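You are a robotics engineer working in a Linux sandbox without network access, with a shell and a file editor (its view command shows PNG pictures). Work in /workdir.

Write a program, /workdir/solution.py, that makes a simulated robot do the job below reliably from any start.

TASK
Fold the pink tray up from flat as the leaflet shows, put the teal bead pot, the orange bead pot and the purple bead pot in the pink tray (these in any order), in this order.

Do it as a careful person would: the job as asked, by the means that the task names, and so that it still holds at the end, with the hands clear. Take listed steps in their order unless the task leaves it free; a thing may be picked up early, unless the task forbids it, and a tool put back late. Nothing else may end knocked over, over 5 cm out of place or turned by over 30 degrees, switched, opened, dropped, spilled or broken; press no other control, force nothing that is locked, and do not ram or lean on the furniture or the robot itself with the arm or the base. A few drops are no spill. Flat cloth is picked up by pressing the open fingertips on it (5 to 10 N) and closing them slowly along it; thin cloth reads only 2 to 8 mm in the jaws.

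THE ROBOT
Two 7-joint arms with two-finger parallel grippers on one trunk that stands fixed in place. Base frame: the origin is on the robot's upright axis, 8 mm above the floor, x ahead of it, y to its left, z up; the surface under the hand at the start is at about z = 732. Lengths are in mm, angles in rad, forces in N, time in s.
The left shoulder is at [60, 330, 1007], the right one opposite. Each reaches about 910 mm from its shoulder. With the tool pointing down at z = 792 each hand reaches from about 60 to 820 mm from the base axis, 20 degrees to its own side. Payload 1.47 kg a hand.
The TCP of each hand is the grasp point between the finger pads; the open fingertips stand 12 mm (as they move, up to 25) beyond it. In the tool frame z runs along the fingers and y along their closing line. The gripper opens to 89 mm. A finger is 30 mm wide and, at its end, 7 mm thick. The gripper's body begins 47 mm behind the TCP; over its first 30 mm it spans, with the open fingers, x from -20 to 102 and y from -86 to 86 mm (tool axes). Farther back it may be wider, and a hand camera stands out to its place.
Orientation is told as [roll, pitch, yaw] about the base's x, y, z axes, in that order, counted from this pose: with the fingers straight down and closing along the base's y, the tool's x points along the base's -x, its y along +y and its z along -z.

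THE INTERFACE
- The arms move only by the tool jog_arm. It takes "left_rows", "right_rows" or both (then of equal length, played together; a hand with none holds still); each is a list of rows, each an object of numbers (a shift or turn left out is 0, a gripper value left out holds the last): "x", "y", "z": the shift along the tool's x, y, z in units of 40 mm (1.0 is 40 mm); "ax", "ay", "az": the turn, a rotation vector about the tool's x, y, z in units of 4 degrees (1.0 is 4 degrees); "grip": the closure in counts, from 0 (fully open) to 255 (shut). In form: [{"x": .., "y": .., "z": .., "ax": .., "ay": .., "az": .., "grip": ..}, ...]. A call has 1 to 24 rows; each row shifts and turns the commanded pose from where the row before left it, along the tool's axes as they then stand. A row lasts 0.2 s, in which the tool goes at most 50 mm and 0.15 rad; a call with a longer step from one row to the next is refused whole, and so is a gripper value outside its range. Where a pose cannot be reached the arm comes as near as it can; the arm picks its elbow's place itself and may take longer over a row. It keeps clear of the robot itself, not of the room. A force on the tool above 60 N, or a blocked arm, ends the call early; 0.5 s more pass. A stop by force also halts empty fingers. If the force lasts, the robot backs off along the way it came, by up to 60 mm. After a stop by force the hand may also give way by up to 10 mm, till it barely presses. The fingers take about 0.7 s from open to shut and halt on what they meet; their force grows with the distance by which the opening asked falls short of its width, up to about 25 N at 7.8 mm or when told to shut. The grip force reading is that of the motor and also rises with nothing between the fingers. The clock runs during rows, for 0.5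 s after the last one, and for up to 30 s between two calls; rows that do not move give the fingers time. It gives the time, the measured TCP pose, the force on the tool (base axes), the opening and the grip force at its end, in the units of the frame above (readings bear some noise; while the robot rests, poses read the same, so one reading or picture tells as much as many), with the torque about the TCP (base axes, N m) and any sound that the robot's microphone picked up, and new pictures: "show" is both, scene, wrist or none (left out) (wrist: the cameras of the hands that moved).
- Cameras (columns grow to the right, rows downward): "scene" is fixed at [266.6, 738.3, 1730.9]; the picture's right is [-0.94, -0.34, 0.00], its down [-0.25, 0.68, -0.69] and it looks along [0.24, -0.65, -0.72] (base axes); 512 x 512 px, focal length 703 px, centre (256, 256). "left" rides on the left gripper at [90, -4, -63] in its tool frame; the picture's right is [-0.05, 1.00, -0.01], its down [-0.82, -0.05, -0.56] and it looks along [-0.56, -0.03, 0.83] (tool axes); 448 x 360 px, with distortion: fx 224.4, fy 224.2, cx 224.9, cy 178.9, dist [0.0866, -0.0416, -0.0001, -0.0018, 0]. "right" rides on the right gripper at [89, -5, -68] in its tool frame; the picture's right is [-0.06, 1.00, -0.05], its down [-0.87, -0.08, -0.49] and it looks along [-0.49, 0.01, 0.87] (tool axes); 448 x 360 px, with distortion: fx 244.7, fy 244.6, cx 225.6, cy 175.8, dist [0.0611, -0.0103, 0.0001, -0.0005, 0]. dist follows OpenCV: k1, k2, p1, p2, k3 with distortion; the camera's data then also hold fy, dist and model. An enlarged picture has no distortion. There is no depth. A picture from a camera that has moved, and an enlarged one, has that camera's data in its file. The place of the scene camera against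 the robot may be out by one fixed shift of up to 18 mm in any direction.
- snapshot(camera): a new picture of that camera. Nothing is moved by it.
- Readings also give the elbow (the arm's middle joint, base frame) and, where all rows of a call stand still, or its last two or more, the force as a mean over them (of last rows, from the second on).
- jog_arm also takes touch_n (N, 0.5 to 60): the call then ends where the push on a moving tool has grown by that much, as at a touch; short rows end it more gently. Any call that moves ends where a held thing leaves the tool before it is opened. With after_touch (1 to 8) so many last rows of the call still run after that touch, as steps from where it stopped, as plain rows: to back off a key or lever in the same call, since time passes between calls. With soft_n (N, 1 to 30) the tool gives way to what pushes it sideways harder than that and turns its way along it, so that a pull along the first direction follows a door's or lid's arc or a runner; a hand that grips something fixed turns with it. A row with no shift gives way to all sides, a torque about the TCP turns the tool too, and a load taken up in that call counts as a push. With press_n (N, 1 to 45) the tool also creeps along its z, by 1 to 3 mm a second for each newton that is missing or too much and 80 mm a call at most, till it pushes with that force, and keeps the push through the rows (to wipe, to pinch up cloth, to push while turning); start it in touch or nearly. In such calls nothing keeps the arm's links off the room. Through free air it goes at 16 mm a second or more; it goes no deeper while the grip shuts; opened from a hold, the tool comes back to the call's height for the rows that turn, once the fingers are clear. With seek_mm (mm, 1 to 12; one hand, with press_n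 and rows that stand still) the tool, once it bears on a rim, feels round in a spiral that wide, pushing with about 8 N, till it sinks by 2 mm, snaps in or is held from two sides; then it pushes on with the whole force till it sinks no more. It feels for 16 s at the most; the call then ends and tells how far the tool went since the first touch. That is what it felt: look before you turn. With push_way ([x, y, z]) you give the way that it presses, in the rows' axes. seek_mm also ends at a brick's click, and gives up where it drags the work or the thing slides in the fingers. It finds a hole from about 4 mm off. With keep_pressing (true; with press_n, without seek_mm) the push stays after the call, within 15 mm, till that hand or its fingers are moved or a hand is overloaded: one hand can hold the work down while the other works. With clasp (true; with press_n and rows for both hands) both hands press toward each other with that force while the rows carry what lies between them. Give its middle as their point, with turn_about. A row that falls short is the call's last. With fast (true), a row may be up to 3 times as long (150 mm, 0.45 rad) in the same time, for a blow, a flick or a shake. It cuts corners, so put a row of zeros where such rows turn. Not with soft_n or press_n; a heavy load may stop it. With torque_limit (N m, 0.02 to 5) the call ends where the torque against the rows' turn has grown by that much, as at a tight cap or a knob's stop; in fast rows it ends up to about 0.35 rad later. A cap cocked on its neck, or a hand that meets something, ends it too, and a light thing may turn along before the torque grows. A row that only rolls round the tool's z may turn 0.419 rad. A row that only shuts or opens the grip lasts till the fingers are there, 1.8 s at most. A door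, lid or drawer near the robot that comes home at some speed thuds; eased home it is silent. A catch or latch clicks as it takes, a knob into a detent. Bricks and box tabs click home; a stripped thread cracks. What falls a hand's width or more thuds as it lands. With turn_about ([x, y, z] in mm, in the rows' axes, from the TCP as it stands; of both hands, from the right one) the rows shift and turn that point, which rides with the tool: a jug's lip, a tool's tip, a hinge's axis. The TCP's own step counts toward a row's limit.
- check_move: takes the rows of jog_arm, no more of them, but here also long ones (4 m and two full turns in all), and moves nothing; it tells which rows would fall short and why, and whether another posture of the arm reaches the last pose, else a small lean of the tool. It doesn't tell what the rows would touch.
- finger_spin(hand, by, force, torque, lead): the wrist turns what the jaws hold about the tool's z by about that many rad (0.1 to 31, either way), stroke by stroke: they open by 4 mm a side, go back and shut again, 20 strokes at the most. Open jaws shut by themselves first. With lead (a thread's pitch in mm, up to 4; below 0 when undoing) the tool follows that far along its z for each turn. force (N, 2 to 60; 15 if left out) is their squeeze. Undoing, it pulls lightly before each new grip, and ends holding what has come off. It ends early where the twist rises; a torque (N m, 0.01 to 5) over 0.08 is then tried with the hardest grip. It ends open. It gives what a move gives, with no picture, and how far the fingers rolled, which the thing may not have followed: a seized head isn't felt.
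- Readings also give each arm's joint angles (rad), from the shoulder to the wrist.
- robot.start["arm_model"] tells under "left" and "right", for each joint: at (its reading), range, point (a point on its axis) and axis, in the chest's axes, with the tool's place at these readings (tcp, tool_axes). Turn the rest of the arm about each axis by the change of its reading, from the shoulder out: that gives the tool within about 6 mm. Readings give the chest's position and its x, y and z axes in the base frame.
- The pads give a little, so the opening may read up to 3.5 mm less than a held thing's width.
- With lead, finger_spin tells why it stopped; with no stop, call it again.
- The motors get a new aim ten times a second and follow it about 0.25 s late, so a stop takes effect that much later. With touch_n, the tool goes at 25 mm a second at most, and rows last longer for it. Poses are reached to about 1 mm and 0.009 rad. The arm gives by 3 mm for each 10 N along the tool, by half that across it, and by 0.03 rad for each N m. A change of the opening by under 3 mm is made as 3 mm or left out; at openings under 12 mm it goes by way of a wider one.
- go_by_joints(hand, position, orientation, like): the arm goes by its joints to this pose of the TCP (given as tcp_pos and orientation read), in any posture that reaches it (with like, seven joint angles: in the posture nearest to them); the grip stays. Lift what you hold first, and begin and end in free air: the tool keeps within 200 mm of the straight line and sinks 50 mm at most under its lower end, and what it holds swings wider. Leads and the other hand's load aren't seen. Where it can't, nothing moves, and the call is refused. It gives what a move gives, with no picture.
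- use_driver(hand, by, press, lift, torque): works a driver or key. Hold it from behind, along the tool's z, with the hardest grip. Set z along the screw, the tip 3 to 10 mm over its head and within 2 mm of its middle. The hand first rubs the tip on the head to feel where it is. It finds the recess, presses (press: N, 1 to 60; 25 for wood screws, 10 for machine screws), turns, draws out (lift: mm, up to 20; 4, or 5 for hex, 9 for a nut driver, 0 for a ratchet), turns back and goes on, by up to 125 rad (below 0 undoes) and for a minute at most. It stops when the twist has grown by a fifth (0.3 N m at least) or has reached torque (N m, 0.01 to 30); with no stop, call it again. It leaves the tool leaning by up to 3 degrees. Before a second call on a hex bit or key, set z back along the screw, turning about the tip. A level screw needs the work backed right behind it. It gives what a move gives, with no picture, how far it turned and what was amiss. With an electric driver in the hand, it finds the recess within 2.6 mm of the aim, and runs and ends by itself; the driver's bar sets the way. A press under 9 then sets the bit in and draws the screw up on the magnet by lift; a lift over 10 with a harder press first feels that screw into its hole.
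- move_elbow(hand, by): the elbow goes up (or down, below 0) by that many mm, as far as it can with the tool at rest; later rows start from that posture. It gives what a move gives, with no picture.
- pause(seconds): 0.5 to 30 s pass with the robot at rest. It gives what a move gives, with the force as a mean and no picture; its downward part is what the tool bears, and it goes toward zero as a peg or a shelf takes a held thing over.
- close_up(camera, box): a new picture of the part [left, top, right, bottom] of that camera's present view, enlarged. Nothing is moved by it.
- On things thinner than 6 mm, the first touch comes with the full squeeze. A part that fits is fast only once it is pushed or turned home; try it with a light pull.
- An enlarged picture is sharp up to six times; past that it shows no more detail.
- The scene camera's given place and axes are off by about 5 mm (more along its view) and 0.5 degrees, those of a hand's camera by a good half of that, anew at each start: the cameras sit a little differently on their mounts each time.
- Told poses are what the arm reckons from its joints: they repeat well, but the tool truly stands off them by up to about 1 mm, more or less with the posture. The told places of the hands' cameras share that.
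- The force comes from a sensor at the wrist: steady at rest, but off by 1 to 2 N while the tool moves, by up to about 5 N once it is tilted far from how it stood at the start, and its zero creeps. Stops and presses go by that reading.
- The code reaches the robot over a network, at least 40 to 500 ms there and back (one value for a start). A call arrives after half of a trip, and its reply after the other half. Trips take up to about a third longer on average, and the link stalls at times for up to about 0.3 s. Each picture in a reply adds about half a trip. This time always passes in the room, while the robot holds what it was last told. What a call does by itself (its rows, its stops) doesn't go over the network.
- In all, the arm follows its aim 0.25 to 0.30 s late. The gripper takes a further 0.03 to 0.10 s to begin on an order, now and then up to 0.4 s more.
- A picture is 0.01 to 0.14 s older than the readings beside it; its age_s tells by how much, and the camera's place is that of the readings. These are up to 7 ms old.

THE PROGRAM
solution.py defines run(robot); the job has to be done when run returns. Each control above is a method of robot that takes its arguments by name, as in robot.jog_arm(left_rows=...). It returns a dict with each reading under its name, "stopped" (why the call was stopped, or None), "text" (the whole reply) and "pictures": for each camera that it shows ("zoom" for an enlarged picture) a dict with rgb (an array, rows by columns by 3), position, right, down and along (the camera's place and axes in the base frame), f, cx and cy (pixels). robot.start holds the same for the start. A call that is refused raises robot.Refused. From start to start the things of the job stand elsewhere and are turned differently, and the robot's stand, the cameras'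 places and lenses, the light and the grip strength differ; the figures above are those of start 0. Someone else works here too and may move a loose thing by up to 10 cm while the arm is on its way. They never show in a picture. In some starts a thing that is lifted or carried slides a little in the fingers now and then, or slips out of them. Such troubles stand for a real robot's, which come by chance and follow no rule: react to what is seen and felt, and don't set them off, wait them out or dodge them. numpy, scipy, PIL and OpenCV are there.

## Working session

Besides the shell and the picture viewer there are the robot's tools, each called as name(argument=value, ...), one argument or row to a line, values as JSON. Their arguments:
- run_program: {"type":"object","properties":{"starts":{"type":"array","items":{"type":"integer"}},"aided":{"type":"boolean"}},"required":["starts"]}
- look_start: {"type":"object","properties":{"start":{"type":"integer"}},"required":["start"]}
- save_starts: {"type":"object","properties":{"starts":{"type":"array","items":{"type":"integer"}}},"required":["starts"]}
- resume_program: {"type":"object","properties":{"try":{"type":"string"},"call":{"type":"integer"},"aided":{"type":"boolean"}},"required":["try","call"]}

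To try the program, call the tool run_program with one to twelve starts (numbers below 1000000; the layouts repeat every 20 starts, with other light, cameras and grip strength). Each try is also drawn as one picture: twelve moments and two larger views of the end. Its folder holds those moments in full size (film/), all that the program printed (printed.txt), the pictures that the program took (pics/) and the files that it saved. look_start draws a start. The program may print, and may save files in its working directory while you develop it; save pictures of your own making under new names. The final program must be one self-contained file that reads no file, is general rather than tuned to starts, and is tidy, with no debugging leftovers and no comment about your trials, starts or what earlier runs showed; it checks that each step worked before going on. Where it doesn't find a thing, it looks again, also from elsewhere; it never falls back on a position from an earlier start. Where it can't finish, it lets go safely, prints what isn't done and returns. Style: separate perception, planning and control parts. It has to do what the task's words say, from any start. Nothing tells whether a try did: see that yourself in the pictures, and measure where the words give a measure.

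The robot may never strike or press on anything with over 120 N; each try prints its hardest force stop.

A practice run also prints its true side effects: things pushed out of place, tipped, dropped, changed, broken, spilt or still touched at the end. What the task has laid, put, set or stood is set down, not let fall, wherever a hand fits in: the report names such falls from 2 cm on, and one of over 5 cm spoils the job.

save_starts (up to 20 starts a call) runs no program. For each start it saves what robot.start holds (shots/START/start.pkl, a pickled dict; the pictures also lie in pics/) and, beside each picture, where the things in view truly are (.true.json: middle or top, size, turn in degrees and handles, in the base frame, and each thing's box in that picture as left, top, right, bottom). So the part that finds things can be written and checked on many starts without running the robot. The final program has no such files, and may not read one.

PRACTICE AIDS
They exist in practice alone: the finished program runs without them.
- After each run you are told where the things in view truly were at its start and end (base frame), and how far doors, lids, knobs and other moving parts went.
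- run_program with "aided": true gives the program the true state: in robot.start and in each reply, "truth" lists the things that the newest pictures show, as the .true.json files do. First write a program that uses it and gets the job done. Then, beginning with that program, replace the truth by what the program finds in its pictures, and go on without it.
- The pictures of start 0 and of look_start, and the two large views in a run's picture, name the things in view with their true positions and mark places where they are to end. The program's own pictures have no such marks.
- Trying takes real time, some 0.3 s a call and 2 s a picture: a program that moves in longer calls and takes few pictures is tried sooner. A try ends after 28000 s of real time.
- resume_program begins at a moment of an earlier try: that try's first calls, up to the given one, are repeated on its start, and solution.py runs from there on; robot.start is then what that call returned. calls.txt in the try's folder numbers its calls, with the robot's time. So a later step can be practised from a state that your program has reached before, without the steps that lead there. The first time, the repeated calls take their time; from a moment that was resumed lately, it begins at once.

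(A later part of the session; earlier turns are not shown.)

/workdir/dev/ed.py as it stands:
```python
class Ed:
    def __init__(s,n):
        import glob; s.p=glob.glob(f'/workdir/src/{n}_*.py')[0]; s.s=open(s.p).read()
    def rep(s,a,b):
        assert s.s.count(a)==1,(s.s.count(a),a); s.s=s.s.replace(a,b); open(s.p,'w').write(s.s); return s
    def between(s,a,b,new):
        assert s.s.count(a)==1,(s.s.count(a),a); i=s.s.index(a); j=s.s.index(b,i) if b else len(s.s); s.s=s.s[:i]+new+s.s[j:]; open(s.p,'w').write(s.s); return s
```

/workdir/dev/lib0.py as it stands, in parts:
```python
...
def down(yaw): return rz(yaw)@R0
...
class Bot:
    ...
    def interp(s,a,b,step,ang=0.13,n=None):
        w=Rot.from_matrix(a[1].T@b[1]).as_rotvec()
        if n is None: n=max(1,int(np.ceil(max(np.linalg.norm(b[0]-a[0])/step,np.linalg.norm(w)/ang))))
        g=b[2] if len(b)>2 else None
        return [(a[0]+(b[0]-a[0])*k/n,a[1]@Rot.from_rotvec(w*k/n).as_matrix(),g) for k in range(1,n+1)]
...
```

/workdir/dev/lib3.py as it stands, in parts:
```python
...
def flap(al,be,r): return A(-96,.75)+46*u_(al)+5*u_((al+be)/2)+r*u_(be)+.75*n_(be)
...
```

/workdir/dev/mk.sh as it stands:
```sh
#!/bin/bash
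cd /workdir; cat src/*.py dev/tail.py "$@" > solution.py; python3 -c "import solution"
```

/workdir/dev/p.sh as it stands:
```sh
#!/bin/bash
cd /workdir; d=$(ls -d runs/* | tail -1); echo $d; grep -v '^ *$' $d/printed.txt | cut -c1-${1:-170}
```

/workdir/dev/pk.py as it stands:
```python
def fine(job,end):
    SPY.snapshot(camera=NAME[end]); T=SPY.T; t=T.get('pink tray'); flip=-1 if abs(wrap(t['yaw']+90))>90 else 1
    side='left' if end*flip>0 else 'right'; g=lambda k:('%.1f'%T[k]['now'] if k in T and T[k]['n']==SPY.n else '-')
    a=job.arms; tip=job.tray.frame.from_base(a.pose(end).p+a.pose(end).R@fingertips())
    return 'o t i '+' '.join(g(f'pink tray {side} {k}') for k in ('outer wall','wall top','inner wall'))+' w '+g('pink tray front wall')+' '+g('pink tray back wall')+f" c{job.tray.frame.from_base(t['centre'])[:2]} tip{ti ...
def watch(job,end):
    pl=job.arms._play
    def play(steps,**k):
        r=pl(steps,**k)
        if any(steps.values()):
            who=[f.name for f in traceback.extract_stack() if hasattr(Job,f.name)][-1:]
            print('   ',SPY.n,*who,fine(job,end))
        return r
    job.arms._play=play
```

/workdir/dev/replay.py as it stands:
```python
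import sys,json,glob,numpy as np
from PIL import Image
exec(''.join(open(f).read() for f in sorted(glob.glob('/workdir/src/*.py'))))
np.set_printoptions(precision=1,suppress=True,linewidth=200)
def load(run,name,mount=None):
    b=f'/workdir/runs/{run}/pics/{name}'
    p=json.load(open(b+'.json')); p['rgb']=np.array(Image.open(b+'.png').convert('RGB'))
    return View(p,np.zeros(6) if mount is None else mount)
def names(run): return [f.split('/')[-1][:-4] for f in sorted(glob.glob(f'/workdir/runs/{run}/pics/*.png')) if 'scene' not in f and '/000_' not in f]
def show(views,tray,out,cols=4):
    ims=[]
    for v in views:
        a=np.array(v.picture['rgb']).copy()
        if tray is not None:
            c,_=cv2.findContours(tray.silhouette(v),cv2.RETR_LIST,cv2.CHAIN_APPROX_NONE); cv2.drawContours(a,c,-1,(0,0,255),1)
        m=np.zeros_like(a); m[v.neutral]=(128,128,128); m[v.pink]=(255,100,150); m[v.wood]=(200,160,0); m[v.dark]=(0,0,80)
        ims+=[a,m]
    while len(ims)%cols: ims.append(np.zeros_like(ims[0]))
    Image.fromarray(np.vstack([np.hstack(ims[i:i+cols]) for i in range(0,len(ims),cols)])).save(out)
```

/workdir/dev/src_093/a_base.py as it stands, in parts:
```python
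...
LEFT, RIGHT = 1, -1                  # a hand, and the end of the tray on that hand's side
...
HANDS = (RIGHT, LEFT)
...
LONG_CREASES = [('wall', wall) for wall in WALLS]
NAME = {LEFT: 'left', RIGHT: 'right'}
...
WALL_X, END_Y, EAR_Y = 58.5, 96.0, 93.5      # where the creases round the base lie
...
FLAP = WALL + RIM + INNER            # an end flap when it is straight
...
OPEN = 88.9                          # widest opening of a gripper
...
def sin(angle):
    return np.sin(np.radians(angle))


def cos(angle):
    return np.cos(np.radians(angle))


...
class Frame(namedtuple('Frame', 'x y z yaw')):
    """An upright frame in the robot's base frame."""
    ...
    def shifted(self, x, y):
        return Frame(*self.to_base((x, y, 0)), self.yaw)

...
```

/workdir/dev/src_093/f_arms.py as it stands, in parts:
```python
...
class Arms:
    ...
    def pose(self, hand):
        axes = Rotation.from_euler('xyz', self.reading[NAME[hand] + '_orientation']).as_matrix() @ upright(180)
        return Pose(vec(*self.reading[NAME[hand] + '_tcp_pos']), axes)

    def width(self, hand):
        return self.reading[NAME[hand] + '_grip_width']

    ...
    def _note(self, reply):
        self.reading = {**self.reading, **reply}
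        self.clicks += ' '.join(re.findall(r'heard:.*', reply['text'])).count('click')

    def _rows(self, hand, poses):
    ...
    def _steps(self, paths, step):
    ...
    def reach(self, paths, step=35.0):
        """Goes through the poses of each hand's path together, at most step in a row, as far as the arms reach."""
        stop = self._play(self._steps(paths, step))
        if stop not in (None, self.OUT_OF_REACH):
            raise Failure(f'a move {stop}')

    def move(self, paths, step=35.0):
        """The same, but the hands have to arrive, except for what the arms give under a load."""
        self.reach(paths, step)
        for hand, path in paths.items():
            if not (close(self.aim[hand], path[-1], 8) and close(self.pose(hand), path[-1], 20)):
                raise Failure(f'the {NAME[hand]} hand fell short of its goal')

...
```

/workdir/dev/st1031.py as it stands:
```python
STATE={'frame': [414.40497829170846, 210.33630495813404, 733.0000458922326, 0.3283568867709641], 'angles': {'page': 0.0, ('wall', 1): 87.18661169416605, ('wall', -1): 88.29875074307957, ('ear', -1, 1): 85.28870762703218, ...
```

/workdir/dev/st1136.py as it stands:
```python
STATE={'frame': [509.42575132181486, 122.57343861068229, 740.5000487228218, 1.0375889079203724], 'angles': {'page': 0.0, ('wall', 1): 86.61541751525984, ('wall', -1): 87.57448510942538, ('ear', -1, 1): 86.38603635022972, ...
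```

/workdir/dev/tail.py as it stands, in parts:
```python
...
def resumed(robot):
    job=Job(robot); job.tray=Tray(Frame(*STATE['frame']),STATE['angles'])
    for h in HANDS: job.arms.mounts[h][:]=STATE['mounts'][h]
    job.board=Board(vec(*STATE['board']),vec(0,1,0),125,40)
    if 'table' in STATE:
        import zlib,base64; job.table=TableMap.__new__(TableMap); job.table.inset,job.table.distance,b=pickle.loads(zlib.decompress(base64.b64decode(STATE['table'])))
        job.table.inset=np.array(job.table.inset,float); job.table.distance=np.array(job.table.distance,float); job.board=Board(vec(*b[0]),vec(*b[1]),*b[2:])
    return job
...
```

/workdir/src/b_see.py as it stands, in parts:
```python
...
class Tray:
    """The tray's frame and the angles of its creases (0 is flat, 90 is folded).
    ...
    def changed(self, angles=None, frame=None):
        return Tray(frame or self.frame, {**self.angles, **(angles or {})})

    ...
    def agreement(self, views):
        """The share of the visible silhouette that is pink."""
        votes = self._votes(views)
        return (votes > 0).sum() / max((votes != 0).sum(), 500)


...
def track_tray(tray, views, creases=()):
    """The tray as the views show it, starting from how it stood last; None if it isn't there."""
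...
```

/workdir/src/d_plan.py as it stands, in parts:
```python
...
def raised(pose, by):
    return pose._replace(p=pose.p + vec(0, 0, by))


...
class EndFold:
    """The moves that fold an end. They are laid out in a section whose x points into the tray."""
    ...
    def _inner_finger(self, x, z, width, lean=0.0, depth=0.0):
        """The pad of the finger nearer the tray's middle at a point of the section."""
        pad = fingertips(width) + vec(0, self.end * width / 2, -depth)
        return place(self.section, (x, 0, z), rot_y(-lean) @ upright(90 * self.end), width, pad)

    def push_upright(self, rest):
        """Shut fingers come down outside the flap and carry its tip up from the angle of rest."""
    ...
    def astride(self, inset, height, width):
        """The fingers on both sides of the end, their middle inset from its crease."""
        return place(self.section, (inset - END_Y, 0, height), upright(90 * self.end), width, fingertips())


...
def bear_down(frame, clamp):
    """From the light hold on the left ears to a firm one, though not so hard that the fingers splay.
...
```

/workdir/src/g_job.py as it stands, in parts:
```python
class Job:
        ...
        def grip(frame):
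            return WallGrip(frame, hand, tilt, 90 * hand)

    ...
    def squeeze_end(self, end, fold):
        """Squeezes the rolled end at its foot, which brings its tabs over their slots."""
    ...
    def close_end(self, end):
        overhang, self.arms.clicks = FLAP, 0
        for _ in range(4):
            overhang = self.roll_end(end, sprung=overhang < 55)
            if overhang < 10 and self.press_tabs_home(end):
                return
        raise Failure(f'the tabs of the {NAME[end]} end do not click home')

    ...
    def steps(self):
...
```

```bash
cd /workdir && dev/p.sh
```

```text
runs/100_start1031
0 6 o t i 89.7 74.9 105.4 w 91.8 91.1 c[0. 0.] tip[  1.7 -93.7   8.1] wd15.6 g0.0 F[0.6 0.4 0.6]
       o t i 89.7 75.0 105.4 w 91.8 91.2 c[0. 0.] tip[  1.4 -93.4   4.9] wd6.5 g1.6 F[ 0.2 -0.7  3.9]
  STOP 7 stopped in row 1 (left hand): the held thing left the tool; the commanded pose is now the measured one
  STOP 10 stopped in row 4 (right hand): the held thing left the tool; the commanded pose is now the measured one
6 6 o t i 89.5 82.6 97.9 w 88.7 83.9 c[0. 0.] tip[ -0.1 -93.    8.2] wd6.5 g3.3 F[0.3 0.9 0.2]
       o t i 89.5 83.6 97.0 w 88.0 84.0 c[0. 1.] tip[  1.  -92.6   5.2] wd6.5 g2.8 F[-0.5 -0.8  4.9]
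5 5 o t i 89.5 84.2 96.3 w 87.2 84.1 c[-0. -1.] tip[  0.2 -93.8   8. ] wd6.5 g5.0 F[0.1 1.  0.5]
       o t i 89.6 84.5 96.1 w 87.1 84.1 c[0. 0.] tip[  0.5 -93.5   6.6] wd6.5 g4.9 F[-1.5 -2.3  7.2]
4 4 o t i 89.5 84.9 95.6 w 87.0 84.1 c[0. 0.] tip[ -0.1 -93.5   7.4] wd6.5 g6.9 F[ 0.5  1.5 -0.3]
       o t i 89.6 85.0 95.6 w 86.9 84.1 c[0. 0.] tip[  0.1 -93.3   7.1] wd6.5 g7.3 F[-1.7 -2.1  7.6]
2.5 2.5 o t i 89.5 85.4 95.2 w 87.0 84.1 c[0. 0.] tip[  0.3 -93.2   7.7] wd6.5 g10.7 F[ 0.   0.8 -0.1]
       o t i 89.6 85.4 95.2 w 86.9 84.1 c[0. 0.] tip[  0.3 -93.1   7.5] wd6.5 g10.7 F[-2.7 -3.   9.2]
0 5 o t i 89.5 85.3 95.2 w 86.9 84.1 c[-0. -1.] tip[ -0.7 -93.8   7.9] wd6.5 g3.5 F[-0.2  1.4  0. ]
       o t i 89.5 85.6 95.0 w 86.8 84.1 c[-0. -1.] tip[  0.1 -94.1   6.3] wd6.5 g5.3 F[-1.9 -1.4  6.3]
0 6.5 o t i 89.4 85.6 94.4 w 86.9 84.1 c[-0. -1.] tip[  0.2 -93.5   8.2] wd6.8 g0.5 F[0.3 0.7 0.2]
       o t i 89.5 85.7 94.8 w 86.9 84.1 c[-0. -1.] tip[ -0.6 -94.    3. ] wd6.8 g0.3 F[0.4 1.  0.8]
o t i 89.4 85.4 93.7 w 86.8 84.1 c[-0. -1.] tip[  0.2 -94.1   2.6] wd88.7 g0.0 F[0.4 0.5 0.1] [-0.1, -0.3, 1.4]
ELBOW (-271, 40)
```

```bash
cd /workdir && cat > dev/r3.py <<'E'
from replay import *
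exec(open('st1136.py').read())
R='094_start1136'
T=Tray(Frame(*STATE['frame']),STATE['angles']); M=np.array(STATE['mounts'][-1])
T=T.changed({('outer',-1):40,('wall',1):86,('wall',-1):86})
v=load(R,'332_right',M); t=track_tray(T,[v],LONG_CREASES); print(np.array(t.frame),t.angles,t.agreement([v]))
t=t.changed({('outer',-1):35,('roll',-1):0})
v=load(R,'334_right',M); t=track_tray(t,[v],[('outer',-1)]); print(np.array(t.frame),t['outer',-1],t.agreement([v]))
E
cd dev; python r3.py; cd ..; cat > dev/x21.py <<'E'
def main(robot):
    job=resumed(robot); a=job.arms; end=RIGHT
    print(fine(job,end)); t=SPY.T['pink tray']; print(t['centre'],t['yaw'],a.pose(end).p)
    best=min((np.linalg.norm((EndFold(job.tray.frame,end).push_upright(r)[0].p-a.pose(end).p)[2:]),r) for r in np.arange(5,50,.1)); print(best)
    path=EndFold(job.tray.frame,end).push_upright(best[1]); print(a.pose(end).p-path[0].p); a.aim[end]=path[0]
    watch(job,end)
    for p in path[1:]: a.move({end:[p]},step=9)
E
dev/mk.sh dev/st1136.py dev/pk.py dev/x21.py
```

```text
[508.9 121.  740.5   0.7] {'page': 0.0, ('wall', 1): np.float64(85.94426963065048), ('wall', -1): np.float64(87.69509793800013), ('ear', -1, 1): 86.38603635022972, ('ear', 1, 1): 80.14282090247883, ('ear', -1, -1): 84.5131767331998, ('ear', 1, -1): 85.82327934327013, ('outer', -1): 40, ('outer', 1): 38.90049583942956, ('roll', -1): 0.0} 0.9768047156089719
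[509.1 121.2 740.5   0.8] 26.091997965113354 0.9840114301265478
```

resume_program(
  try="094_start1136",
  call=293,
  aided=true,
)

```text
start 1136: the program ran to its end; ended at 500 s after 19 calls; force stops 0; side effects: gift tray left front ear is still touched; gift tray left back ear is still touched; gift tray right inner is still touched; picture: runs/101_start1136/film.png
truly, at the start (base frame, mm): pink tray middle [614.0, 21.0, 741.0], turned -115.0 degrees; bead pot middle [545.0, -324.0, 769.0], turned -20.0 degrees; pink tray inside top [618.0, 20.0, 742.0], turned -115.0 degrees; bead pot middle [523.0, -244.0, 770.0], turned 79.0 degrees; bead pot middle [531.0, -166.0, 771.0], turned -35.0 degrees; pink tray front wall middle [540.0, 55.0, 741.0], turned to 0.0 degrees (shut 90.0, open 0.0); pink tray left front ear middle [591.0, 163.0, 741.0], turned to 0.0 degrees (shut 90.0, open 0.0); pot board middle [536.0, -242.0, 747.0], turned 4.0 degrees; pink tray right front ear middle [492.0, -53.0, 741.0], turned to -0.0 degrees (shut 90.0, open 0.0); pink tray right inner wall middle [543.0, -132.0, 741.0], turned to 0.1 degrees (shut 90.0, open 0.0); pink tray right wall top middle [554.0, -110.0, 741.0], turned to -0.0 degrees (shut 90.0, open 0.0); pink tray left outer wall middle [664.0, 129.0, 741.0], turned to 0.0 degrees (shut 90.0, open 0.0); pink tray right outer wall middle [564.0, -87.0, 741.0], turned to -0.0 degrees (shut 90.0, open 0.0); pink tray left wall top middle [674.0, 152.0, 741.0], turned to -0.0 degrees (shut 90.0, open 0.0); pink tray left inner wall middle [685.0, 175.0, 741.0], turned to -0.0 degrees (shut 90.0, open 0.0); pink tray back wall middle [688.0, -13.0, 741.0], turned to -0.0 degrees (shut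 90.0, open 0.0)
truly, at the end (base frame, mm): pink tray middle [509.0, 124.0, 741.0], turned -89.0 degrees; pink tray inside top [513.0, 124.0, 742.0], turned -89.0 degrees; bead pot middle [533.0, -161.0, 769.0], turned -35.0 degrees; pink tray right inner wall middle [511.0, 13.0, 793.0], turned to 81.4 degrees (shut 90.0, open 0.0); pink tray left back ear middle [543.0, 214.0, 764.0], turned to 99.6 degrees (shut 90.0, open 0.0); pink tray left outer wall middle [507.0, 239.0, 754.0], turned to 33.9 degrees (shut 90.0, open 0.0); pink tray right wall top middle [511.0, -4.0, 777.0], turned to 15.2 degrees (shut 90.0, open 0.0); pink tray left wall top middle [507.0, 260.0, 768.0], turned to 1.3 degrees (shut 90.0, open 0.0); pink tray left front ear middle [473.0, 219.0, 764.0], turned to 84.8 degrees (shut 90.0, open 0.0); pink tray left inner wall middle [507.0, 280.0, 783.0], turned to 1.4 degrees (shut 90.0, open 0.0); pink tray right outer wall middle [511.0, 13.0, 758.0], turned to 47.4 degrees (shut 90.0, open 0.0); pink tray right front ear middle [476.0, 28.0, 764.0], turned to 84.4 degrees (shut 90.0, open 0.0); pink tray right back ear middle [546.0, 29.0, 764.0], turned to 83.6 degrees (shut 90.0, open 0.0); pink tray back wall middle [569.0, 125.0, 764.0], turned to 86.0 degrees (shut 90.0, open 0.0); pink tray front wall middle [449.0, 123.0, 764.0], turned to 86.8 degrees (shut 90.0, open 0.0); pot board middle [537.0, -238.0, 746.0], turned 4.0 degrees
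truly, parts that move: pink tray front wall turns from 90 (shut) to 0 (open) degrees: 0 at the start, 0 to 135.6 on the way, 86.8 at the end; pink tray left front ear turns from 90 (shut) to 0 (open) degrees: 0 at the start, -0.1 to 117.8 on the way, 84.8 at the end; pink tray right front ear turns from 90 (shut) to 0 (open) degrees: -0 at the start, -0.1 to 121.5 on the way, 84.4 at the end; pink tray right inner wall turns from 90 (shut) to 0 (open) degrees: 0.1 at the start, 0 to 81.4 on the way, 81.4 at the end; pink tray right wall top turns from 90 (shut) to 0 (open) degrees: -0 at the start, -0.1 to 16.6 on the way, 15.2 at the end; pink tray left outer wall turns from 90 (shut) to 0 (open) degrees: 0 at the start, 0 to 37.7 on the way, 33.9 at the end; pink tray right outer wall turns from 90 (shut) to 0 (open) degrees: -0 at the start, -0 to 47.4 on the way, 47.4 at the end; pink tray left wall top turns from 90 (shut) to 0 (open) degrees: -0 at the start, -0 to 7.8 on the way, 1.3 at the end
```

```bash
cd /workdir && dev/p.sh
```

```text
runs/101_start1136
o t i 22.3 1.3 1.3 w 86.4 86.4 c[-0.4 -0.6] tip[  -2.  -206.    81.9] wd0.0 g20.2 F[ 1.   0.2 -0.5]
[509.0, 122.0, 741.0] -89.0 [511.3 -91.8 845.7]
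(np.float64(0.04998750578488398), np.float64(26.199999999999925))
[-2.  -1.2 -0. ]
    2 o t i 22.3 1.3 1.3 w 86.5 86.4 c[-0.4 -0.6] tip[  -2.9 -206.3   26.3] wd0.0 g20.3 F[ 1.   0.  -0.5]
    4 o t i 22.2 2.2 2.2 w - 86.4 c[-0.4  1.4] tip[  -0.6 -191.1   27.6] wd0.0 g19.7 F[ 0.5 -6.7  2.6]
    6 o t i 15.5 15.6 19.4 w - 87.8 c[-0.4  1.4] tip[  -0.4 -181.2   37.9] wd0.0 g19.9 F[ 0.7 -4.1  2.3]
    8 o t i 16.8 16.0 32.3 w - 87.8 c[-0.4  1.4] tip[  -0.6 -171.4   46. ] wd0.0 g20.2 F[ 0.8 -1.9  1.8]
    10 o t i 17.4 16.4 42.3 w - 87.7 c[-0.4  1.4] tip[  -2.5 -158.9   51.8] wd0.0 g20.2 F[ 0.  -1.3  1.1]
    12 o t i 23.6 16.6 50.3 w - 86.4 c[-0.4  1.4] tip[  -1.5 -147.1   57.5] wd0.0 g20.2 F[ 0.6 -1.   1.3]
    14 o t i 28.6 15.9 62.2 w - 85.4 c[-0.4  1.4] tip[  -1.7 -134.7   60. ] wd0.0 g19.9 F[ 0.4 -0.5  0.9]
    16 o t i 36.1 15.7 71.7 w - 84.1 c[-0.4  1.4] tip[  -1.9 -121.2   61.2] wd0.0 g20.5 F[ 0.2 -0.4  1.2]
    18 o t i 47.4 15.2 81.3 w - 85.9 c[-0.4  1.4] tip[  -2.1 -105.3   59.3] wd0.0 g20.2 F[0.6 0.1 1.2]
ELBOW (-405, 4)
```

```bash
cd /workdir && cat > dev/e30.py <<'E'
from ed import Ed
Ed('d').between('''    def push_upright(self, rest):''','''    def _over_rim''','''    def push_upright(self, rest):
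        """Shut fingers come down outside the flap and carry its tip up from the angle of rest.

        They are already rising when they meet the tip, as a level push would buckle a low flap.
        """
        def under_tip(angle, depth, standoff=0.0):
            x = -END_Y - (FLAP + 4) * cos(angle) - 3 - 0.15 * depth - standoff
            return self._inner_finger(x, FLAP * sin(angle), 0, np.interp(angle, (35, 80), (20, 0)), depth)

        low = min(30, FLAP * sin(rest) - 8)
        outside = under_tip(rest, low, 17)
        carry = [under_tip(angle, np.interp(angle, (45, 90), (low - 12, 35))) for angle in np.linspace(rest + 12, 90, 7)]
        return [raised(outside, 70), outside, under_tip(rest, low, 7), *carry]

''')
E
cd dev; python e30.py; cd ..; cat > dev/x21.py <<'E'
def main(robot):
    job=resumed(robot); a=job.arms; end=RIGHT
    for dy,rest in ((3,28),(-3,20)):
        path=EndFold(job.tray.frame.shifted(0,dy),end).push_upright(rest)
        a.move({end:[raised(a.aim[end],50),path[0]]})
        for p in path[1:]: a.move({end:[p]},step=9); print(fine(job,end))
        a.move({end:path[::-1][:5]},step=9); print(fine(job,end))
        break
E
dev/mk.sh dev/st1136.py dev/pk.py dev/x21.py
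```

```text
(no output)
```

resume_program(
  try="094_start1136",
  call=293,
  aided=true,
)

```text
start 1136: the program ran to its end; ended at 506 s after 21 calls; force stops 0; side effects: gift tray left front ear is still touched; gift tray left back ear is still touched; gift tray right inner is still touched; picture: runs/102_start1136/film.png
truly, at the start (base frame, mm): pink tray middle [614.0, 21.0, 741.0], turned -115.0 degrees; bead pot middle [545.0, -324.0, 769.0], turned -20.0 degrees; pink tray inside top [618.0, 20.0, 742.0], turned -115.0 degrees; bead pot middle [523.0, -244.0, 770.0], turned 79.0 degrees; bead pot middle [531.0, -166.0, 771.0], turned -35.0 degrees; pink tray front wall middle [540.0, 55.0, 741.0], turned to 0.0 degrees (shut 90.0, open 0.0); pink tray left front ear middle [591.0, 163.0, 741.0], turned to 0.0 degrees (shut 90.0, open 0.0); pot board middle [536.0, -242.0, 747.0], turned 4.0 degrees; pink tray right front ear middle [492.0, -53.0, 741.0], turned to -0.0 degrees (shut 90.0, open 0.0); pink tray right inner wall middle [543.0, -132.0, 741.0], turned to 0.1 degrees (shut 90.0, open 0.0); pink tray right wall top middle [554.0, -110.0, 741.0], turned to -0.0 degrees (shut 90.0, open 0.0); pink tray left outer wall middle [664.0, 129.0, 741.0], turned to 0.0 degrees (shut 90.0, open 0.0); pink tray right outer wall middle [564.0, -87.0, 741.0], turned to -0.0 degrees (shut 90.0, open 0.0); pink tray left wall top middle [674.0, 152.0, 741.0], turned to -0.0 degrees (shut 90.0, open 0.0); pink tray left inner wall middle [685.0, 175.0, 741.0], turned to -0.0 degrees (shut 90.0, open 0.0); pink tray back wall middle [688.0, -13.0, 741.0], turned to -0.0 degrees (shut 90.0, open 0.0)
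truly, at the end (base frame, mm): pink tray middle [509.0, 122.0, 741.0], turned -89.0 degrees; pink tray inside top [513.0, 122.0, 742.0], turned -89.0 degrees; bead pot middle [533.0, -161.0, 769.0], turned -35.0 degrees; pink tray right inner wall middle [510.0, -9.0, 806.0], turned to 2.5 degrees (shut 90.0, open 0.0); pink tray left back ear middle [542.0, 214.0, 763.0], turned to 93.6 degrees (shut 90.0, open 0.0); pink tray left outer wall middle [507.0, 237.0, 753.0], turned to 31.6 degrees (shut 90.0, open 0.0); pink tray right wall top middle [510.0, 2.0, 783.0], turned to 2.7 degrees (shut 90.0, open 0.0); pink tray left front ear middle [473.0, 219.0, 764.0], turned to 81.4 degrees (shut 90.0, open 0.0); pink tray left wall top middle [507.0, 259.0, 767.0], turned to 1.3 degrees (shut 90.0, open 0.0); pink tray left inner wall middle [507.0, 280.0, 781.0], turned to 1.4 degrees (shut 90.0, open 0.0); pink tray right outer wall middle [510.0, 14.0, 761.0], turned to 59.6 degrees (shut 90.0, open 0.0); pink tray right back ear middle [543.0, 28.0, 763.0], turned to 87.0 degrees (shut 90.0, open 0.0); pink tray right front ear middle [475.0, 27.0, 764.0], turned to 86.4 degrees (shut 90.0, open 0.0); pink tray back wall middle [568.0, 123.0, 764.0], turned to 88.2 degrees (shut 90.0, open 0.0); pink tray front wall middle [449.0, 121.0, 764.0], turned to 87.2 degrees (shut 90.0, open 0.0); pot board middle [537.0, -238.0, 746.0], turned 4.0 degrees
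truly, parts that move: pink tray front wall turns from 90 (shut) to 0 (open) degrees: 0 at the start, 0 to 87.2 on the way, 87.2 at the end; pink tray left front ear turns from 90 (shut) to 0 (open) degrees: 0 at the start, 0 to 81.4 on the way, 81.4 at the end; pink tray right front ear turns from 90 (shut) to 0 (open) degrees: -0 at the start, -0 to 90.1 on the way, 86.4 at the end; pink tray right inner wall turns from 90 (shut) to 0 (open) degrees: 0.1 at the start, 0.1 to 9.7 on the way, 2.5 at the end; pink tray right wall top turns from 90 (shut) to 0 (open) degrees: -0 at the start, -0 to 12.4 on the way, 2.7 at the end; pink tray left outer wall turns from 90 (shut) to 0 (open) degrees: 0 at the start, 0 to 34.2 on the way, 31.6 at the end; pink tray right outer wall turns from 90 (shut) to 0 (open) degrees: -0 at the start, -0 to 90.6 on the way, 59.6 at the end; pink tray left wall top turns from 90 (shut) to 0 (open) degrees: -0 at the start, -0 to 1.3 on the way, 1.3 at the end
```

```bash
cd /workdir && dev/p.sh; sed -i 's/((3,28),(-3,20))/((-4,28),)/' dev/x21.py; dev/mk.sh dev/st1136.py dev/pk.py dev/x21.py
```

```text
runs/102_start1136
o t i 22.1 1.3 1.3 w 86.6 86.5 c[-0.4 -0.6] tip[  -0.1 -194.5   15.8] wd0.0 g20.3 F[ 1.1  0.1 -0.2]
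o t i 25.5 2.3 2.1 w 86.0 85.8 c[-0.4 -0.6] tip[  -0.1 -185.6   16.2] wd0.0 g20.6 F[ 0.8 -0.7 -0.3]
o t i 43.3 2.7 2.6 w 86.3 85.0 c[-0.4 -0.6] tip[   0.4 -169.5   44.1] wd0.0 g20.1 F[ 0.9 -0.2 -0.6]
o t i 51.9 2.5 2.4 w 86.7 86.4 c[-0.4 -0.6] tip[  -0.4 -160.5   52.7] wd0.0 g20.5 F[ 0.8 -0.2 -0.3]
o t i 60.2 2.4 2.3 w 86.8 87.3 c[-0.4 -0.6] tip[   0.1 -149.8   57.2] wd0.0 g20.7 F[ 0.5  0.  -0.2]
o t i 67.2 3.2 2.8 w 86.9 87.5 c[-0.4 -0.6] tip[  -0.1 -139.8   60.3] wd0.0 g20.1 F[ 0.5 -0.3 -0.2]
o t i 75.9 3.8 3.3 w 87.1 87.9 c[-0.4 -0.6] tip[  -0.3 -126.8   62.4] wd0.0 g20.2 F[ 0.4 -0.2 -0.1]
o t i 83.7 4.4 3.9 w 87.1 88.0 c[-0.4 -0.6] tip[  -0.5 -115.    61.7] wd0.0 g20.6 F[ 0.4 -0.1 -0.2]
o t i 90.6 12.4 9.7 w 87.1 88.0 c[-0.4 -0.6] tip[  -0.3 -102.    60.2] wd0.0 g20.6 F[ 1.2 -1.4  1.6]
o t i 59.6 2.7 2.6 w 87.2 88.2 c[-0.4 -0.6] tip[  -0.7 -150.1   56.9] wd0.0 g20.3 F[ 0.6  0.1 -0.2]
ELBOW (-400, 4)
```

resume_program(
  try="094_start1136",
  call=293,
  aided=true,
)

```text
start 1136: the program ran to its end; ended at 504 s after 21 calls; force stops 0; side effects: gift tray left front ear is still touched; gift tray left back ear is still touched; gift tray right inner is still touched; picture: runs/103_start1136/film.png
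truly, at the start (base frame, mm): pink tray middle [614.0, 21.0, 741.0], turned -115.0 degrees; bead pot middle [545.0, -324.0, 769.0], turned -20.0 degrees; pink tray inside top [618.0, 20.0, 742.0], turned -115.0 degrees; bead pot middle [523.0, -244.0, 770.0], turned 79.0 degrees; bead pot middle [531.0, -166.0, 771.0], turned -35.0 degrees; pink tray front wall middle [540.0, 55.0, 741.0], turned to 0.0 degrees (shut 90.0, open 0.0); pink tray left front ear middle [591.0, 163.0, 741.0], turned to 0.0 degrees (shut 90.0, open 0.0); pot board middle [536.0, -242.0, 747.0], turned 4.0 degrees; pink tray right front ear middle [492.0, -53.0, 741.0], turned to -0.0 degrees (shut 90.0, open 0.0); pink tray right inner wall middle [543.0, -132.0, 741.0], turned to 0.1 degrees (shut 90.0, open 0.0); pink tray right wall top middle [554.0, -110.0, 741.0], turned to -0.0 degrees (shut 90.0, open 0.0); pink tray left outer wall middle [664.0, 129.0, 741.0], turned to 0.0 degrees (shut 90.0, open 0.0); pink tray right outer wall middle [564.0, -87.0, 741.0], turned to -0.0 degrees (shut 90.0, open 0.0); pink tray left wall top middle [674.0, 152.0, 741.0], turned to -0.0 degrees (shut 90.0, open 0.0); pink tray left inner wall middle [685.0, 175.0, 741.0], turned to -0.0 degrees (shut 90.0, open 0.0); pink tray back wall middle [688.0, -13.0, 741.0], turned to -0.0 degrees (shut 90.0, open 0.0)
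truly, at the end (base frame, mm): pink tray middle [509.0, 122.0, 741.0], turned -89.0 degrees; pink tray inside top [513.0, 122.0, 742.0], turned -89.0 degrees; bead pot middle [533.0, -161.0, 769.0], turned -35.0 degrees; pink tray right inner wall middle [510.0, -14.0, 803.0], turned to 2.4 degrees (shut 90.0, open 0.0); pink tray left back ear middle [542.0, 214.0, 764.0], turned to 93.6 degrees (shut 90.0, open 0.0); pink tray left outer wall middle [507.0, 238.0, 753.0], turned to 31.4 degrees (shut 90.0, open 0.0); pink tray left front ear middle [473.0, 219.0, 764.0], turned to 81.3 degrees (shut 90.0, open 0.0); pink tray left wall top middle [507.0, 259.0, 766.0], turned to 1.3 degrees (shut 90.0, open 0.0); pink tray right wall top middle [510.0, -2.0, 781.0], turned to 2.5 degrees (shut 90.0, open 0.0); pink tray left inner wall middle [507.0, 280.0, 780.0], turned to 1.4 degrees (shut 90.0, open 0.0); pink tray right outer wall middle [510.0, 13.0, 760.0], turned to 55.1 degrees (shut 90.0, open 0.0); pink tray right back ear middle [544.0, 27.0, 764.0], turned to 86.5 degrees (shut 90.0, open 0.0); pink tray right front ear middle [475.0, 26.0, 764.0], turned to 85.8 degrees (shut 90.0, open 0.0); pink tray back wall middle [568.0, 123.0, 764.0], turned to 88.1 degrees (shut 90.0, open 0.0); pink tray front wall middle [449.0, 121.0, 764.0], turned to 87.2 degrees (shut 90.0, open 0.0); pot board middle [537.0, -238.0, 746.0], turned 4.0 degrees
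truly, parts that move: pink tray front wall turns from 90 (shut) to 0 (open) degrees: 0 at the start, 0 to 87.2 on the way, 87.2 at the end; pink tray left front ear turns from 90 (shut) to 0 (open) degrees: 0 at the start, 0 to 81.3 on the way, 81.3 at the end; pink tray right front ear turns from 90 (shut) to 0 (open) degrees: -0 at the start, -0 to 89.5 on the way, 85.8 at the end; pink tray right inner wall turns from 90 (shut) to 0 (open) degrees: 0.1 at the start, 0.1 to 4.1 on the way, 2.4 at the end; pink tray right wall top turns from 90 (shut) to 0 (open) degrees: -0 at the start, -0 to 4.6 on the way, 2.5 at the end; pink tray left outer wall turns from 90 (shut) to 0 (open) degrees: 0 at the start, 0 to 34.2 on the way, 31.4 at the end; pink tray right outer wall turns from 90 (shut) to 0 (open) degrees: -0 at the start, -0 to 89.4 on the way, 55.1 at the end; pink tray left wall top turns from 90 (shut) to 0 (open) degrees: -0 at the start, -0 to 1.3 on the way, 1.3 at the end
```

```bash
cd /workdir && dev/p.sh
```

```text
runs/103_start1136
o t i 22.1 1.3 1.3 w 86.6 86.5 c[-0.4 -0.6] tip[   0.2 -201.9   16.2] wd0.0 g20.6 F[ 1.   0.2 -0.3]
o t i 22.1 1.3 1.3 w 86.6 86.5 c[-0.4 -0.6] tip[   0.1 -192.    16.1] wd0.0 g20.2 F[ 0.8 -0.1 -0.5]
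o t i 39.3 2.3 2.2 w 85.9 84.5 c[-0.4 -0.6] tip[  -0.1 -176.5   43.7] wd0.0 g20.1 F[ 0.5 -0.1 -0.4]
o t i 47.5 2.1 2.1 w 86.7 85.7 c[-0.4 -0.6] tip[   0.3 -167.5   51.7] wd0.0 g20.3 F[ 0.7 -0.2 -0.4]
o t i 55.7 2.1 2.0 w 86.8 87.0 c[-0.4 -0.6] tip[   0.  -157.5   56.6] wd0.0 g20.6 F[ 0.5 -0.3 -0.2]
o t i 63.6 2.7 2.3 w 86.8 87.3 c[-0.4 -0.6] tip[   0.2 -146.4   61. ] wd0.0 g20.7 F[ 0.5 -0.3 -0.1]
o t i 71.1 3.4 3.0 w 86.9 87.5 c[-0.4 -0.6] tip[  -0.  -135.2   62.1] wd0.0 g20.4 F[ 0.3 -0.2  0.1]
o t i 78.8 4.3 3.8 w 87.1 87.9 c[-0.4 -0.6] tip[  -0.4 -122.8   61.6] wd0.0 g20.1 F[ 0.2 -0.2  0. ]
o t i 89.4 4.6 4.1 w 87.1 88.0 c[-0.4 -0.6] tip[   0.3 -108.5   59.6] wd0.0 g20.7 F[ 0.4 -0.4  0.3]
o t i 55.1 2.5 2.4 w 87.2 88.1 c[-0.4 -0.6] tip[  -0.3 -157.4   57.1] wd0.0 g20.3 F[ 0.3  0.  -0.7]
ELBOW (-401, 4)
```

```bash
cd /workdir && cat > dev/e31.py <<'E'
from ed import Ed
Ed('d').rep('''        carry = [under_tip(angle, np.interp(angle, (45, 90), (low - 12, 35))) for angle in np.linspace(rest + 12, 90, 7)]
''','''        carry = [under_tip(angle, np.interp(angle, (45, 90), (0.6 * low, 35)))
                 for angle in np.linspace(rest + 12, 90, 7)]
''')
Ed('g').between('''        for _ in range(3):
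            self.arms.grip(end, 18)''','''    def roll_end''','''        for width in (3.5, 0, 0):
            self.arms.grip(end, 18)
            self.arms.move({end: [fold.astride(7, 8, 18)]}, step=3)
            self.arms.move({end: [fold.astride(inset, 8, width) for inset in (6, 4.5, 3, 3)]})
            if self.arms.grip(end, width) < 7.5:
                break
        self.arms.move({end: [fold.astride(3, -2, width)]}, step=2)
        self.arms.grip(end, 18)

''')
Ed('g').rep('''"""Squeezes the rolled end at its foot, which brings its tabs over their slots."""''','''"""Squeezes the rolled end's tabs over their slots, and drags them in by sliding the pads down."""''')
E
cd dev; python e31.py; cd ..; cat >> dev/pk.py <<'E'
def quiet(job,peek_at=()):
    pl=job.arms._play; a=job.arms
    def play(steps,**k):
        r=pl(steps,**k)
        if any(steps.values()):
            who=[f.name for f in traceback.extract_stack() if hasattr(Job,f.name)][-1:]
            print('   ',SPY.n,*who,*[f"{NAME[h][0]}{'*'*(h in steps)} z{a.pose(h).p[2]:.1f} e{a.pose(h).p-a.aim[h].p} F{a.reading[NAME[h]+'_ft_force'][2]} w{a.width(h)}" for h in (LEFT,RIGHT)],fine(job,RIGHT).split(' tip')[0] if who and who[0] in peek_at else '')
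        return r
    job.arms._play=play
E
cat > dev/x21.py <<'E'
def main(robot):
    job=resumed(robot); quiet(job,('squeeze_end','roll_down'))
    job.close_end(RIGHT)
E
dev/mk.sh dev/st1031.py dev/pk.py dev/x21.py
```

```text
(no output)
```

resume_program(
  try="094_start1031",
  call=225,
  aided=true,
)

```text
start 1031: the program ran to its end; ended at 445 s after 35 calls; force stops 0; side effects: gift tray left back ear is still touched; picture: runs/104_start1031/film.png
truly, at the start (base frame, mm): pink tray middle [445.0, 198.0, 733.0], turned -85.0 degrees; bead pot middle [393.0, -86.0, 763.0], turned -40.0 degrees; pink tray inside top [449.0, 198.0, 734.0], turned -85.0 degrees; bead pot middle [446.0, -138.0, 763.0], turned 85.0 degrees; bead pot middle [517.0, -174.0, 763.0], turned 85.0 degrees; pot board middle [453.0, -138.0, 738.0], turned -127.0 degrees; pink tray left outer wall middle [435.0, 316.0, 733.0], turned to 0.0 degrees (shut 90.0, open 0.0); pink tray back wall middle [527.0, 205.0, 733.0], turned to -0.0 degrees (shut 90.0, open 0.0); pink tray left back ear middle [514.0, 323.0, 733.0], turned to 0.0 degrees (shut 90.0, open 0.0); pink tray left wall top middle [433.0, 342.0, 733.0], turned to -0.0 degrees (shut 90.0, open 0.0); pink tray left inner wall middle [430.0, 366.0, 733.0], turned to -0.0 degrees (shut 90.0, open 0.0); pink tray front wall middle [364.0, 191.0, 733.0], turned to -0.0 degrees (shut 90.0, open 0.0); pink tray left front ear middle [355.0, 309.0, 733.0], turned to -0.0 degrees (shut 90.0, open 0.0); gift tray leaflet middle [719.0, 204.0, 864.0], turned -82.0 degrees; bottle of distilled water middle [572.0, -363.0, 827.0], turned 2.0 degrees; pink tray right inner wall middle [460.0,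 29.0, 733.0], turned to -0.0 degrees (shut 90.0, open 0.0)
truly, at the end (base frame, mm): pink tray middle [414.0, 210.0, 733.0], turned -89.0 degrees; bead pot middle [393.0, -86.0, 763.0], turned -40.0 degrees; pink tray inside top [418.0, 211.0, 734.0], turned -89.0 degrees; pink tray right wall top middle [415.0, 117.0, 779.0], turned to 87.8 degrees (shut 90.0, open 0.0); pink tray left back ear middle [449.0, 310.0, 756.0], turned to 75.7 degrees (shut 90.0, open 0.0); pink tray left front ear middle [377.0, 309.0, 756.0], turned to 77.2 degrees (shut 90.0, open 0.0); pink tray left outer wall middle [413.0, 327.0, 743.0], turned to 26.4 degrees (shut 90.0, open 0.0); pink tray left wall top middle [412.0, 350.0, 754.0], turned to 1.3 degrees (shut 90.0, open 0.0); pink tray right inner wall middle [415.0, 119.0, 756.0], turned to 92.6 degrees (shut 90.0, open 0.0); pink tray right outer wall middle [415.0, 114.0, 756.0], turned to 89.4 degrees (shut 90.0, open 0.0); pink tray left inner wall middle [412.0, 371.0, 766.0], turned to 1.3 degrees (shut 90.0, open 0.0); pink tray right back ear middle [450.0, 117.0, 756.0], turned to 89.5 degrees (shut 90.0, open 0.0); pink tray right front ear middle [380.0, 117.0, 756.0], turned to 89.5 degrees (shut 90.0, open 0.0); pink tray back wall middle [474.0, 211.0, 756.0], turned to 85.2 degrees (shut 90.0, open 0.0); pink tray front wall middle [354.0, 210.0, 756.0], turned to 86.0 degrees (shut 90.0, open 0.0); pot board middle [453.0, -138.0, 738.0], turned -127.0 degrees
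truly, parts that move: pink tray left outer wall turns from 90 (shut) to 0 (open) degrees: 0 at the start, 0 to 37 on the way, 26.4 at the end; pink tray back wall turns from 90 (shut) to 0 (open) degrees: -0 at the start, -0 to 91.8 on the way, 85.2 at the end; pink tray left back ear turns from 90 (shut) to 0 (open) degrees: 0 at the start, 0 to 92.8 on the way, 75.7 at the end; pink tray left wall top turns from 90 (shut) to 0 (open) degrees: -0 at the start, -0 to 1.3 on the way, 1.3 at the end; pink tray left inner wall turns from 90 (shut) to 0 (open) degrees: -0 at the start, -0 to 1.4 on the way, 1.3 at the end; pink tray front wall turns from 90 (shut) to 0 (open) degrees: -0 at the start, -0 to 91.8 on the way, 86 at the end; pink tray left front ear turns from 90 (shut) to 0 (open) degrees: -0 at the start, -0 to 88.4 on the way, 77.2 at the end; pink tray right inner wall turns from 90 (shut) to 0 (open) degrees: -0 at the start, -0 to 105.1 on the way, 92.6 at the end
```

```bash
cd /workdir && dev/p.sh
```

```text
runs/104_start1031
0 close_end -1
    1 travel l z792.6 e[0.1 0.  0. ] F6.8 w81.6 r* z916.4 e[-0.6 -0.4  0.9] F0.3 w88.7 
   2 see [412.7 209.9   0.9] 1.00 oR21 | err[-0.3 -1.1 -0.1] efL87 efR75 enL82 enR76 oL37 oR21 wf86 wn87
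    3 travel l z792.6 e[0.1 0.  0. ] F7.0 w81.6 r* z916.4 e[-0.1  0.1  0. ] F0.5 w88.7 
    5 travel l z792.6 e[0.1 0.  0. ] F6.8 w81.6 r* z835.1 e[-0.5 -0.1 -0.7] F0.6 w0.0 
    7 roll_end l z792.0 e[-0.7 -0.1 -0.6] F6.3 w81.6 r* z819.2 e[ 0.4 -0.4  1.5] F0.4 w0.0 
    8 bend_rim l* z788.6 e[-0.1  0.6  3.5] F16.1 w84.0 r z819.4 e[ 0.4 -0.6  1.7] F0.3 w0.0 
    9 bend_rim l z788.4 e[0.2 0.4 3.3] F15.1 w84.0 r* z808.2 e[0.6 0.5 3.2] F4.0 w19.6 
  STOP 10 stopped in row 6 (left hand): the held thing left the tool; the commanded pose is now the measured one
    11 bend_rim l* z793.6 e[ 0.2 -0.7  1. ] F2.7 w80.8 r z809.0 e[0.7 0.4 4. ] F3.3 w19.6 
    12 bend_rim l z793.5 e[ 0.  -0.5  0.9] F3.2 w81.3 r* z811.9 e[-0.1  0.4  2.9] F0.6 w20.1 
    13 roll_down l z793.5 e[-0.3 -0.8  0.9] F3.6 w80.8 r* z775.7 e[0.7 2.2 5.1] F3.4 w15.1 o t i 89.0 100.3 61.9 w 86.0 86.1 c[0.3 0.1]
    15 squeeze_end l z793.4 e[-0.3 -0.7  0.8] F3.1 w81.3 r* z775.7 e[1.1 0.9 6. ] F6.4 w13.9 o t i 89.0 94.4 69.9 w 85.9 86.0 c[0.3 0.1]
    17 squeeze_end l z793.6 e[-0.2 -0.6  1. ] F3.2 w81.3 r* z776.1 e[1.1 0.7 6.4] F1.1 w17.7 o t i 88.8 92.6 68.3 w 85.9 85.8 c[0.3 0.1]
    19 squeeze_end l z793.6 e[-0.2 -0.4  1. ] F3.5 w81.3 r* z768.8 e[1.2 0.4 3.1] F1.2 w17.7 o t i 89.0 97.0 65.4 w 85.7 85.5 c[0.3 0.1]
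    21 squeeze_end l z793.8 e[ 0.3 -0.2  1.2] F4.7 w81.3 r* z769.0 e[ 0.8 -0.1  3.3] F2.7 w6.5 o t i 89.6 75.3 105.1 w 84.9 83.7 c[0.3 0.1]
    23 squeeze_end l z793.8 e[ 0.3 -0.2  1.2] F4.9 w81.3 r* z769.0 e[ 0.8 -0.1  3.3] F2.9 w6.5 o t i 89.6 75.4 104.9 w 84.9 83.7 c[0.3 0.1]
    25 squeeze_end l z793.8 e[ 0.1 -0.2  1.2] F4.4 w81.3 r* z767.1 e[ 1.2  0.2 11.4] F15.9 w6.5 o t i 89.8 87.3 93.3 w 84.9 84.2 c[0.3 0.1]
  SOUND 27 heard: click, click
    27 squeeze_end l z793.5 e[ 0.3 -0.1  0.9] F4.1 w81.3 r* z766.6 e[ 1.7  0.5 10.9] F0.6 w17.7 o t i 89.4 87.9 92.7 w 85.6 84.8 c[0.3 0.1]
    29 roll_end l z793.5 e[ 0.2 -0.1  0.9] F4.0 w81.3 r* z766.5 e[ 1.4  0.2 10.8] F0.6 w88.7 
    30 roll_end l z793.4 e[ 0.2 -0.1  0.8] F3.9 w81.3 r* z835.2 e[-0.1  0.3  2.5] F0.5 w0.0 
   31 roll_end -1 0.0 err[-0.3 -0.1 -0.1] efL76 efR90 enL77 enR90 iR93 oL27 oR89 tR88 wf85 wn86
    32 feel_level l z793.5 e[ 0.2 -0.1  0.9] F3.9 w81.3 r* z816.6 e[0.9 0.4 2.9] F0.4 w0.0 
    33 feel_level l z793.5 e[-0.3  0.1  0.9] F1.8 w80.8 r* z804.4 e[0. 0. 0.] F0.9 w0.0 
   33 feel_level -1 9.3 
    34 press_tabs_home l z793.7 e[0.1 0.1 1.1] F1.2 w80.8 r* z804.0 e[ 0.1  1.3 -0.4] F5.5 w0.0 
    35 press_tabs_home l z793.7 e[0.2 0.1 1.1] F1.4 w80.8 r* z825.5 e[ 0.1 -1.6 -2.5] F0.6 w0.0 
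   35 press_tabs_home -1 1 
ELBOW (-406, 4)
```

```bash
cd /workdir && awk '{printf "%s:%.1f:%s ", $1,$2-p,substr($4,1,3); p=$2}' runs/104_start1031/calls.txt | tr ' ' '\n' | tail -36 | tr '\n' ' '; echo; echo; awk '{printf "%s:%.1f:%s ", $1,$2-p,substr($4,1,3); p=$2}' runs/094_start1031/calls.txt | tr ' ' '\n' | sed -n 225,248p | tr '\n' ' '; echo; ls runs/104_start1031/pics | grep png | tr '\n' ' '
```

```text
225:0.1:sna 226:1.0:jog 227:0.1:sna 228:1.1:jog 229:3.3:go_ 230:1.1:jog 231:5.5:jog 232:1.1:jog 233:2.7:jog 234:3.1:jog 235:2.3:jog 236:0.9:jog 237:2.3:jog 238:4.7:jog 239:0.1:sna 240:1.5:jog 241:0.2:sna 242:1.6:jog 243:0.1:sna 244:1.2:jog 245:0.1:sna 246:2.1:jog 247:0.2:sna 248:0.9:jog 249:0.2:sna 250:1.7:jog 251:0.2:sna 252:1.6:jog 253:0.1:sna 254:1.6:jog 255:3.1:jog 256:0.1:sna 257:1.2:jog 258:2.5:jog 259:1.9:jog 260:1.9:jog 

225:0.1:sna 226:1.1:jog 227:0.2:sna 228:1.1:jog 229:3.3:go_ 230:1.6:jog 231:5.5:jog 232:2.7:jog 233:3.1:jog 234:2.4:jog 235:0.9:jog 236:2.5:jog 237:5.2:jog 238:1.5:jog 239:1.5:jog 240:1.3:jog 241:1.5:jog 242:0.9:jog 243:1.3:jog 244:1.9:jog 245:1.5:jog 246:3.1:jog 247:0.2:sna 248:1.5:jog 
265_right.png 267_right.png 280_right.png 282_right.png 284_right.png 286_right.png 288_right.png 290_right.png 292_right.png 294_right.png 298_right.png 
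```

```bash
cd /workdir && cat > dev/e32.py <<'E'
from ed import Ed
f=Ed('f')
f.rep('''        self.clicks = 0              # how many the microphone has picked up
''','''        self.clicks = 0              # how many the microphone has picked up
        self.pressing = set()        # the hands that were left pressing down
''')
f.rep('''    def view(self, hand):''','''    def load(self, hand):
        return self.reading[NAME[hand] + '_ft_force'][2]

    def view(self, hand):''')
f.rep('''        interruptions = 0
        while any(steps.values()):
            rows = {NAME[hand] + '_rows': self._rows(hand, poses[:24]) for hand, poses in steps.items()}
            self._note(self.robot.jog_arm(**rows, **options))
''','''        interruptions = 0
        self.pressing -= set(steps)
        while any(steps.values()):
            self._jog({hand: poses[:24] for hand, poses in steps.items()}, **options)
''')
f.rep('''                steps = self._steps({hand: poses[row - 1:] for hand, poses in steps.items()}, 40)
''','''                steps = self._steps({hand: poses[row - 1:] for hand, poses in steps.items()}, 40)
                for hand in set(HANDS) - set(steps) - self.pressing:
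                    self._restore(hand)
''')
f.rep('''    def _play(self''','''    def _jog(self, steps, **options):
        rows = {NAME[hand] + '_rows': self._rows(hand, poses) for hand, poses in steps.items()}
        self._note(self.robot.jog_arm(**rows, **options))

    def _restore(self, hand):
        """Gives a resting hand its aim back, which a stop of the other hand has cancelled too."""
        aim, self.aim[hand] = self.aim[hand], self.pose(hand)
        self._jog({hand: [aim._replace(width=None)]})
        self.aim[hand] = aim

    def _play(self''')
f.rep('''push_way=(-pose.R[2]).tolist())
''','''push_way=(-pose.R[2]).tolist())
        self.pressing.add(hand)

    def relieve(self, hand, load):
        """Lifts the hand bit by bit till it bears no more than that load."""
        for _ in range(5):
            if self.load(hand) > load:
                self.reach({hand: [raised(self.aim[hand], 1)]})
''')
g=Ed('g')
g.rep('''            firm = bear_down(self.tray.frame, self.arms.aim[LEFT])
''','''            light, firm = self.arms.load(LEFT), bear_down(self.tray.frame, self.arms.aim[LEFT])
''')
g.rep('''            self.arms.move({LEFT: firm[::-1]}, step=3)
''','''            self.arms.move({LEFT: firm[::-1]}, step=3)
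            self.arms.relieve(LEFT, light)
''')
E
cd dev; python e32.py; cd ..; cat > dev/x21.py <<'E'
def main(robot):
    job=resumed(robot); a=job.arms; end=RIGHT
    job.tray=job.tray.changed(frame=Frame(413,211,733,0.8)); fold=EndFold(job.tray.frame,end)
    a.aim[end]=fold.astride(5.7,15.4,18)
    watch(job,end); job.squeeze_end(end,fold); a.grip(end,OPEN)
E
dev/mk.sh dev/st1031.py dev/pk.py dev/x21.py
```

```text
(no output)
```

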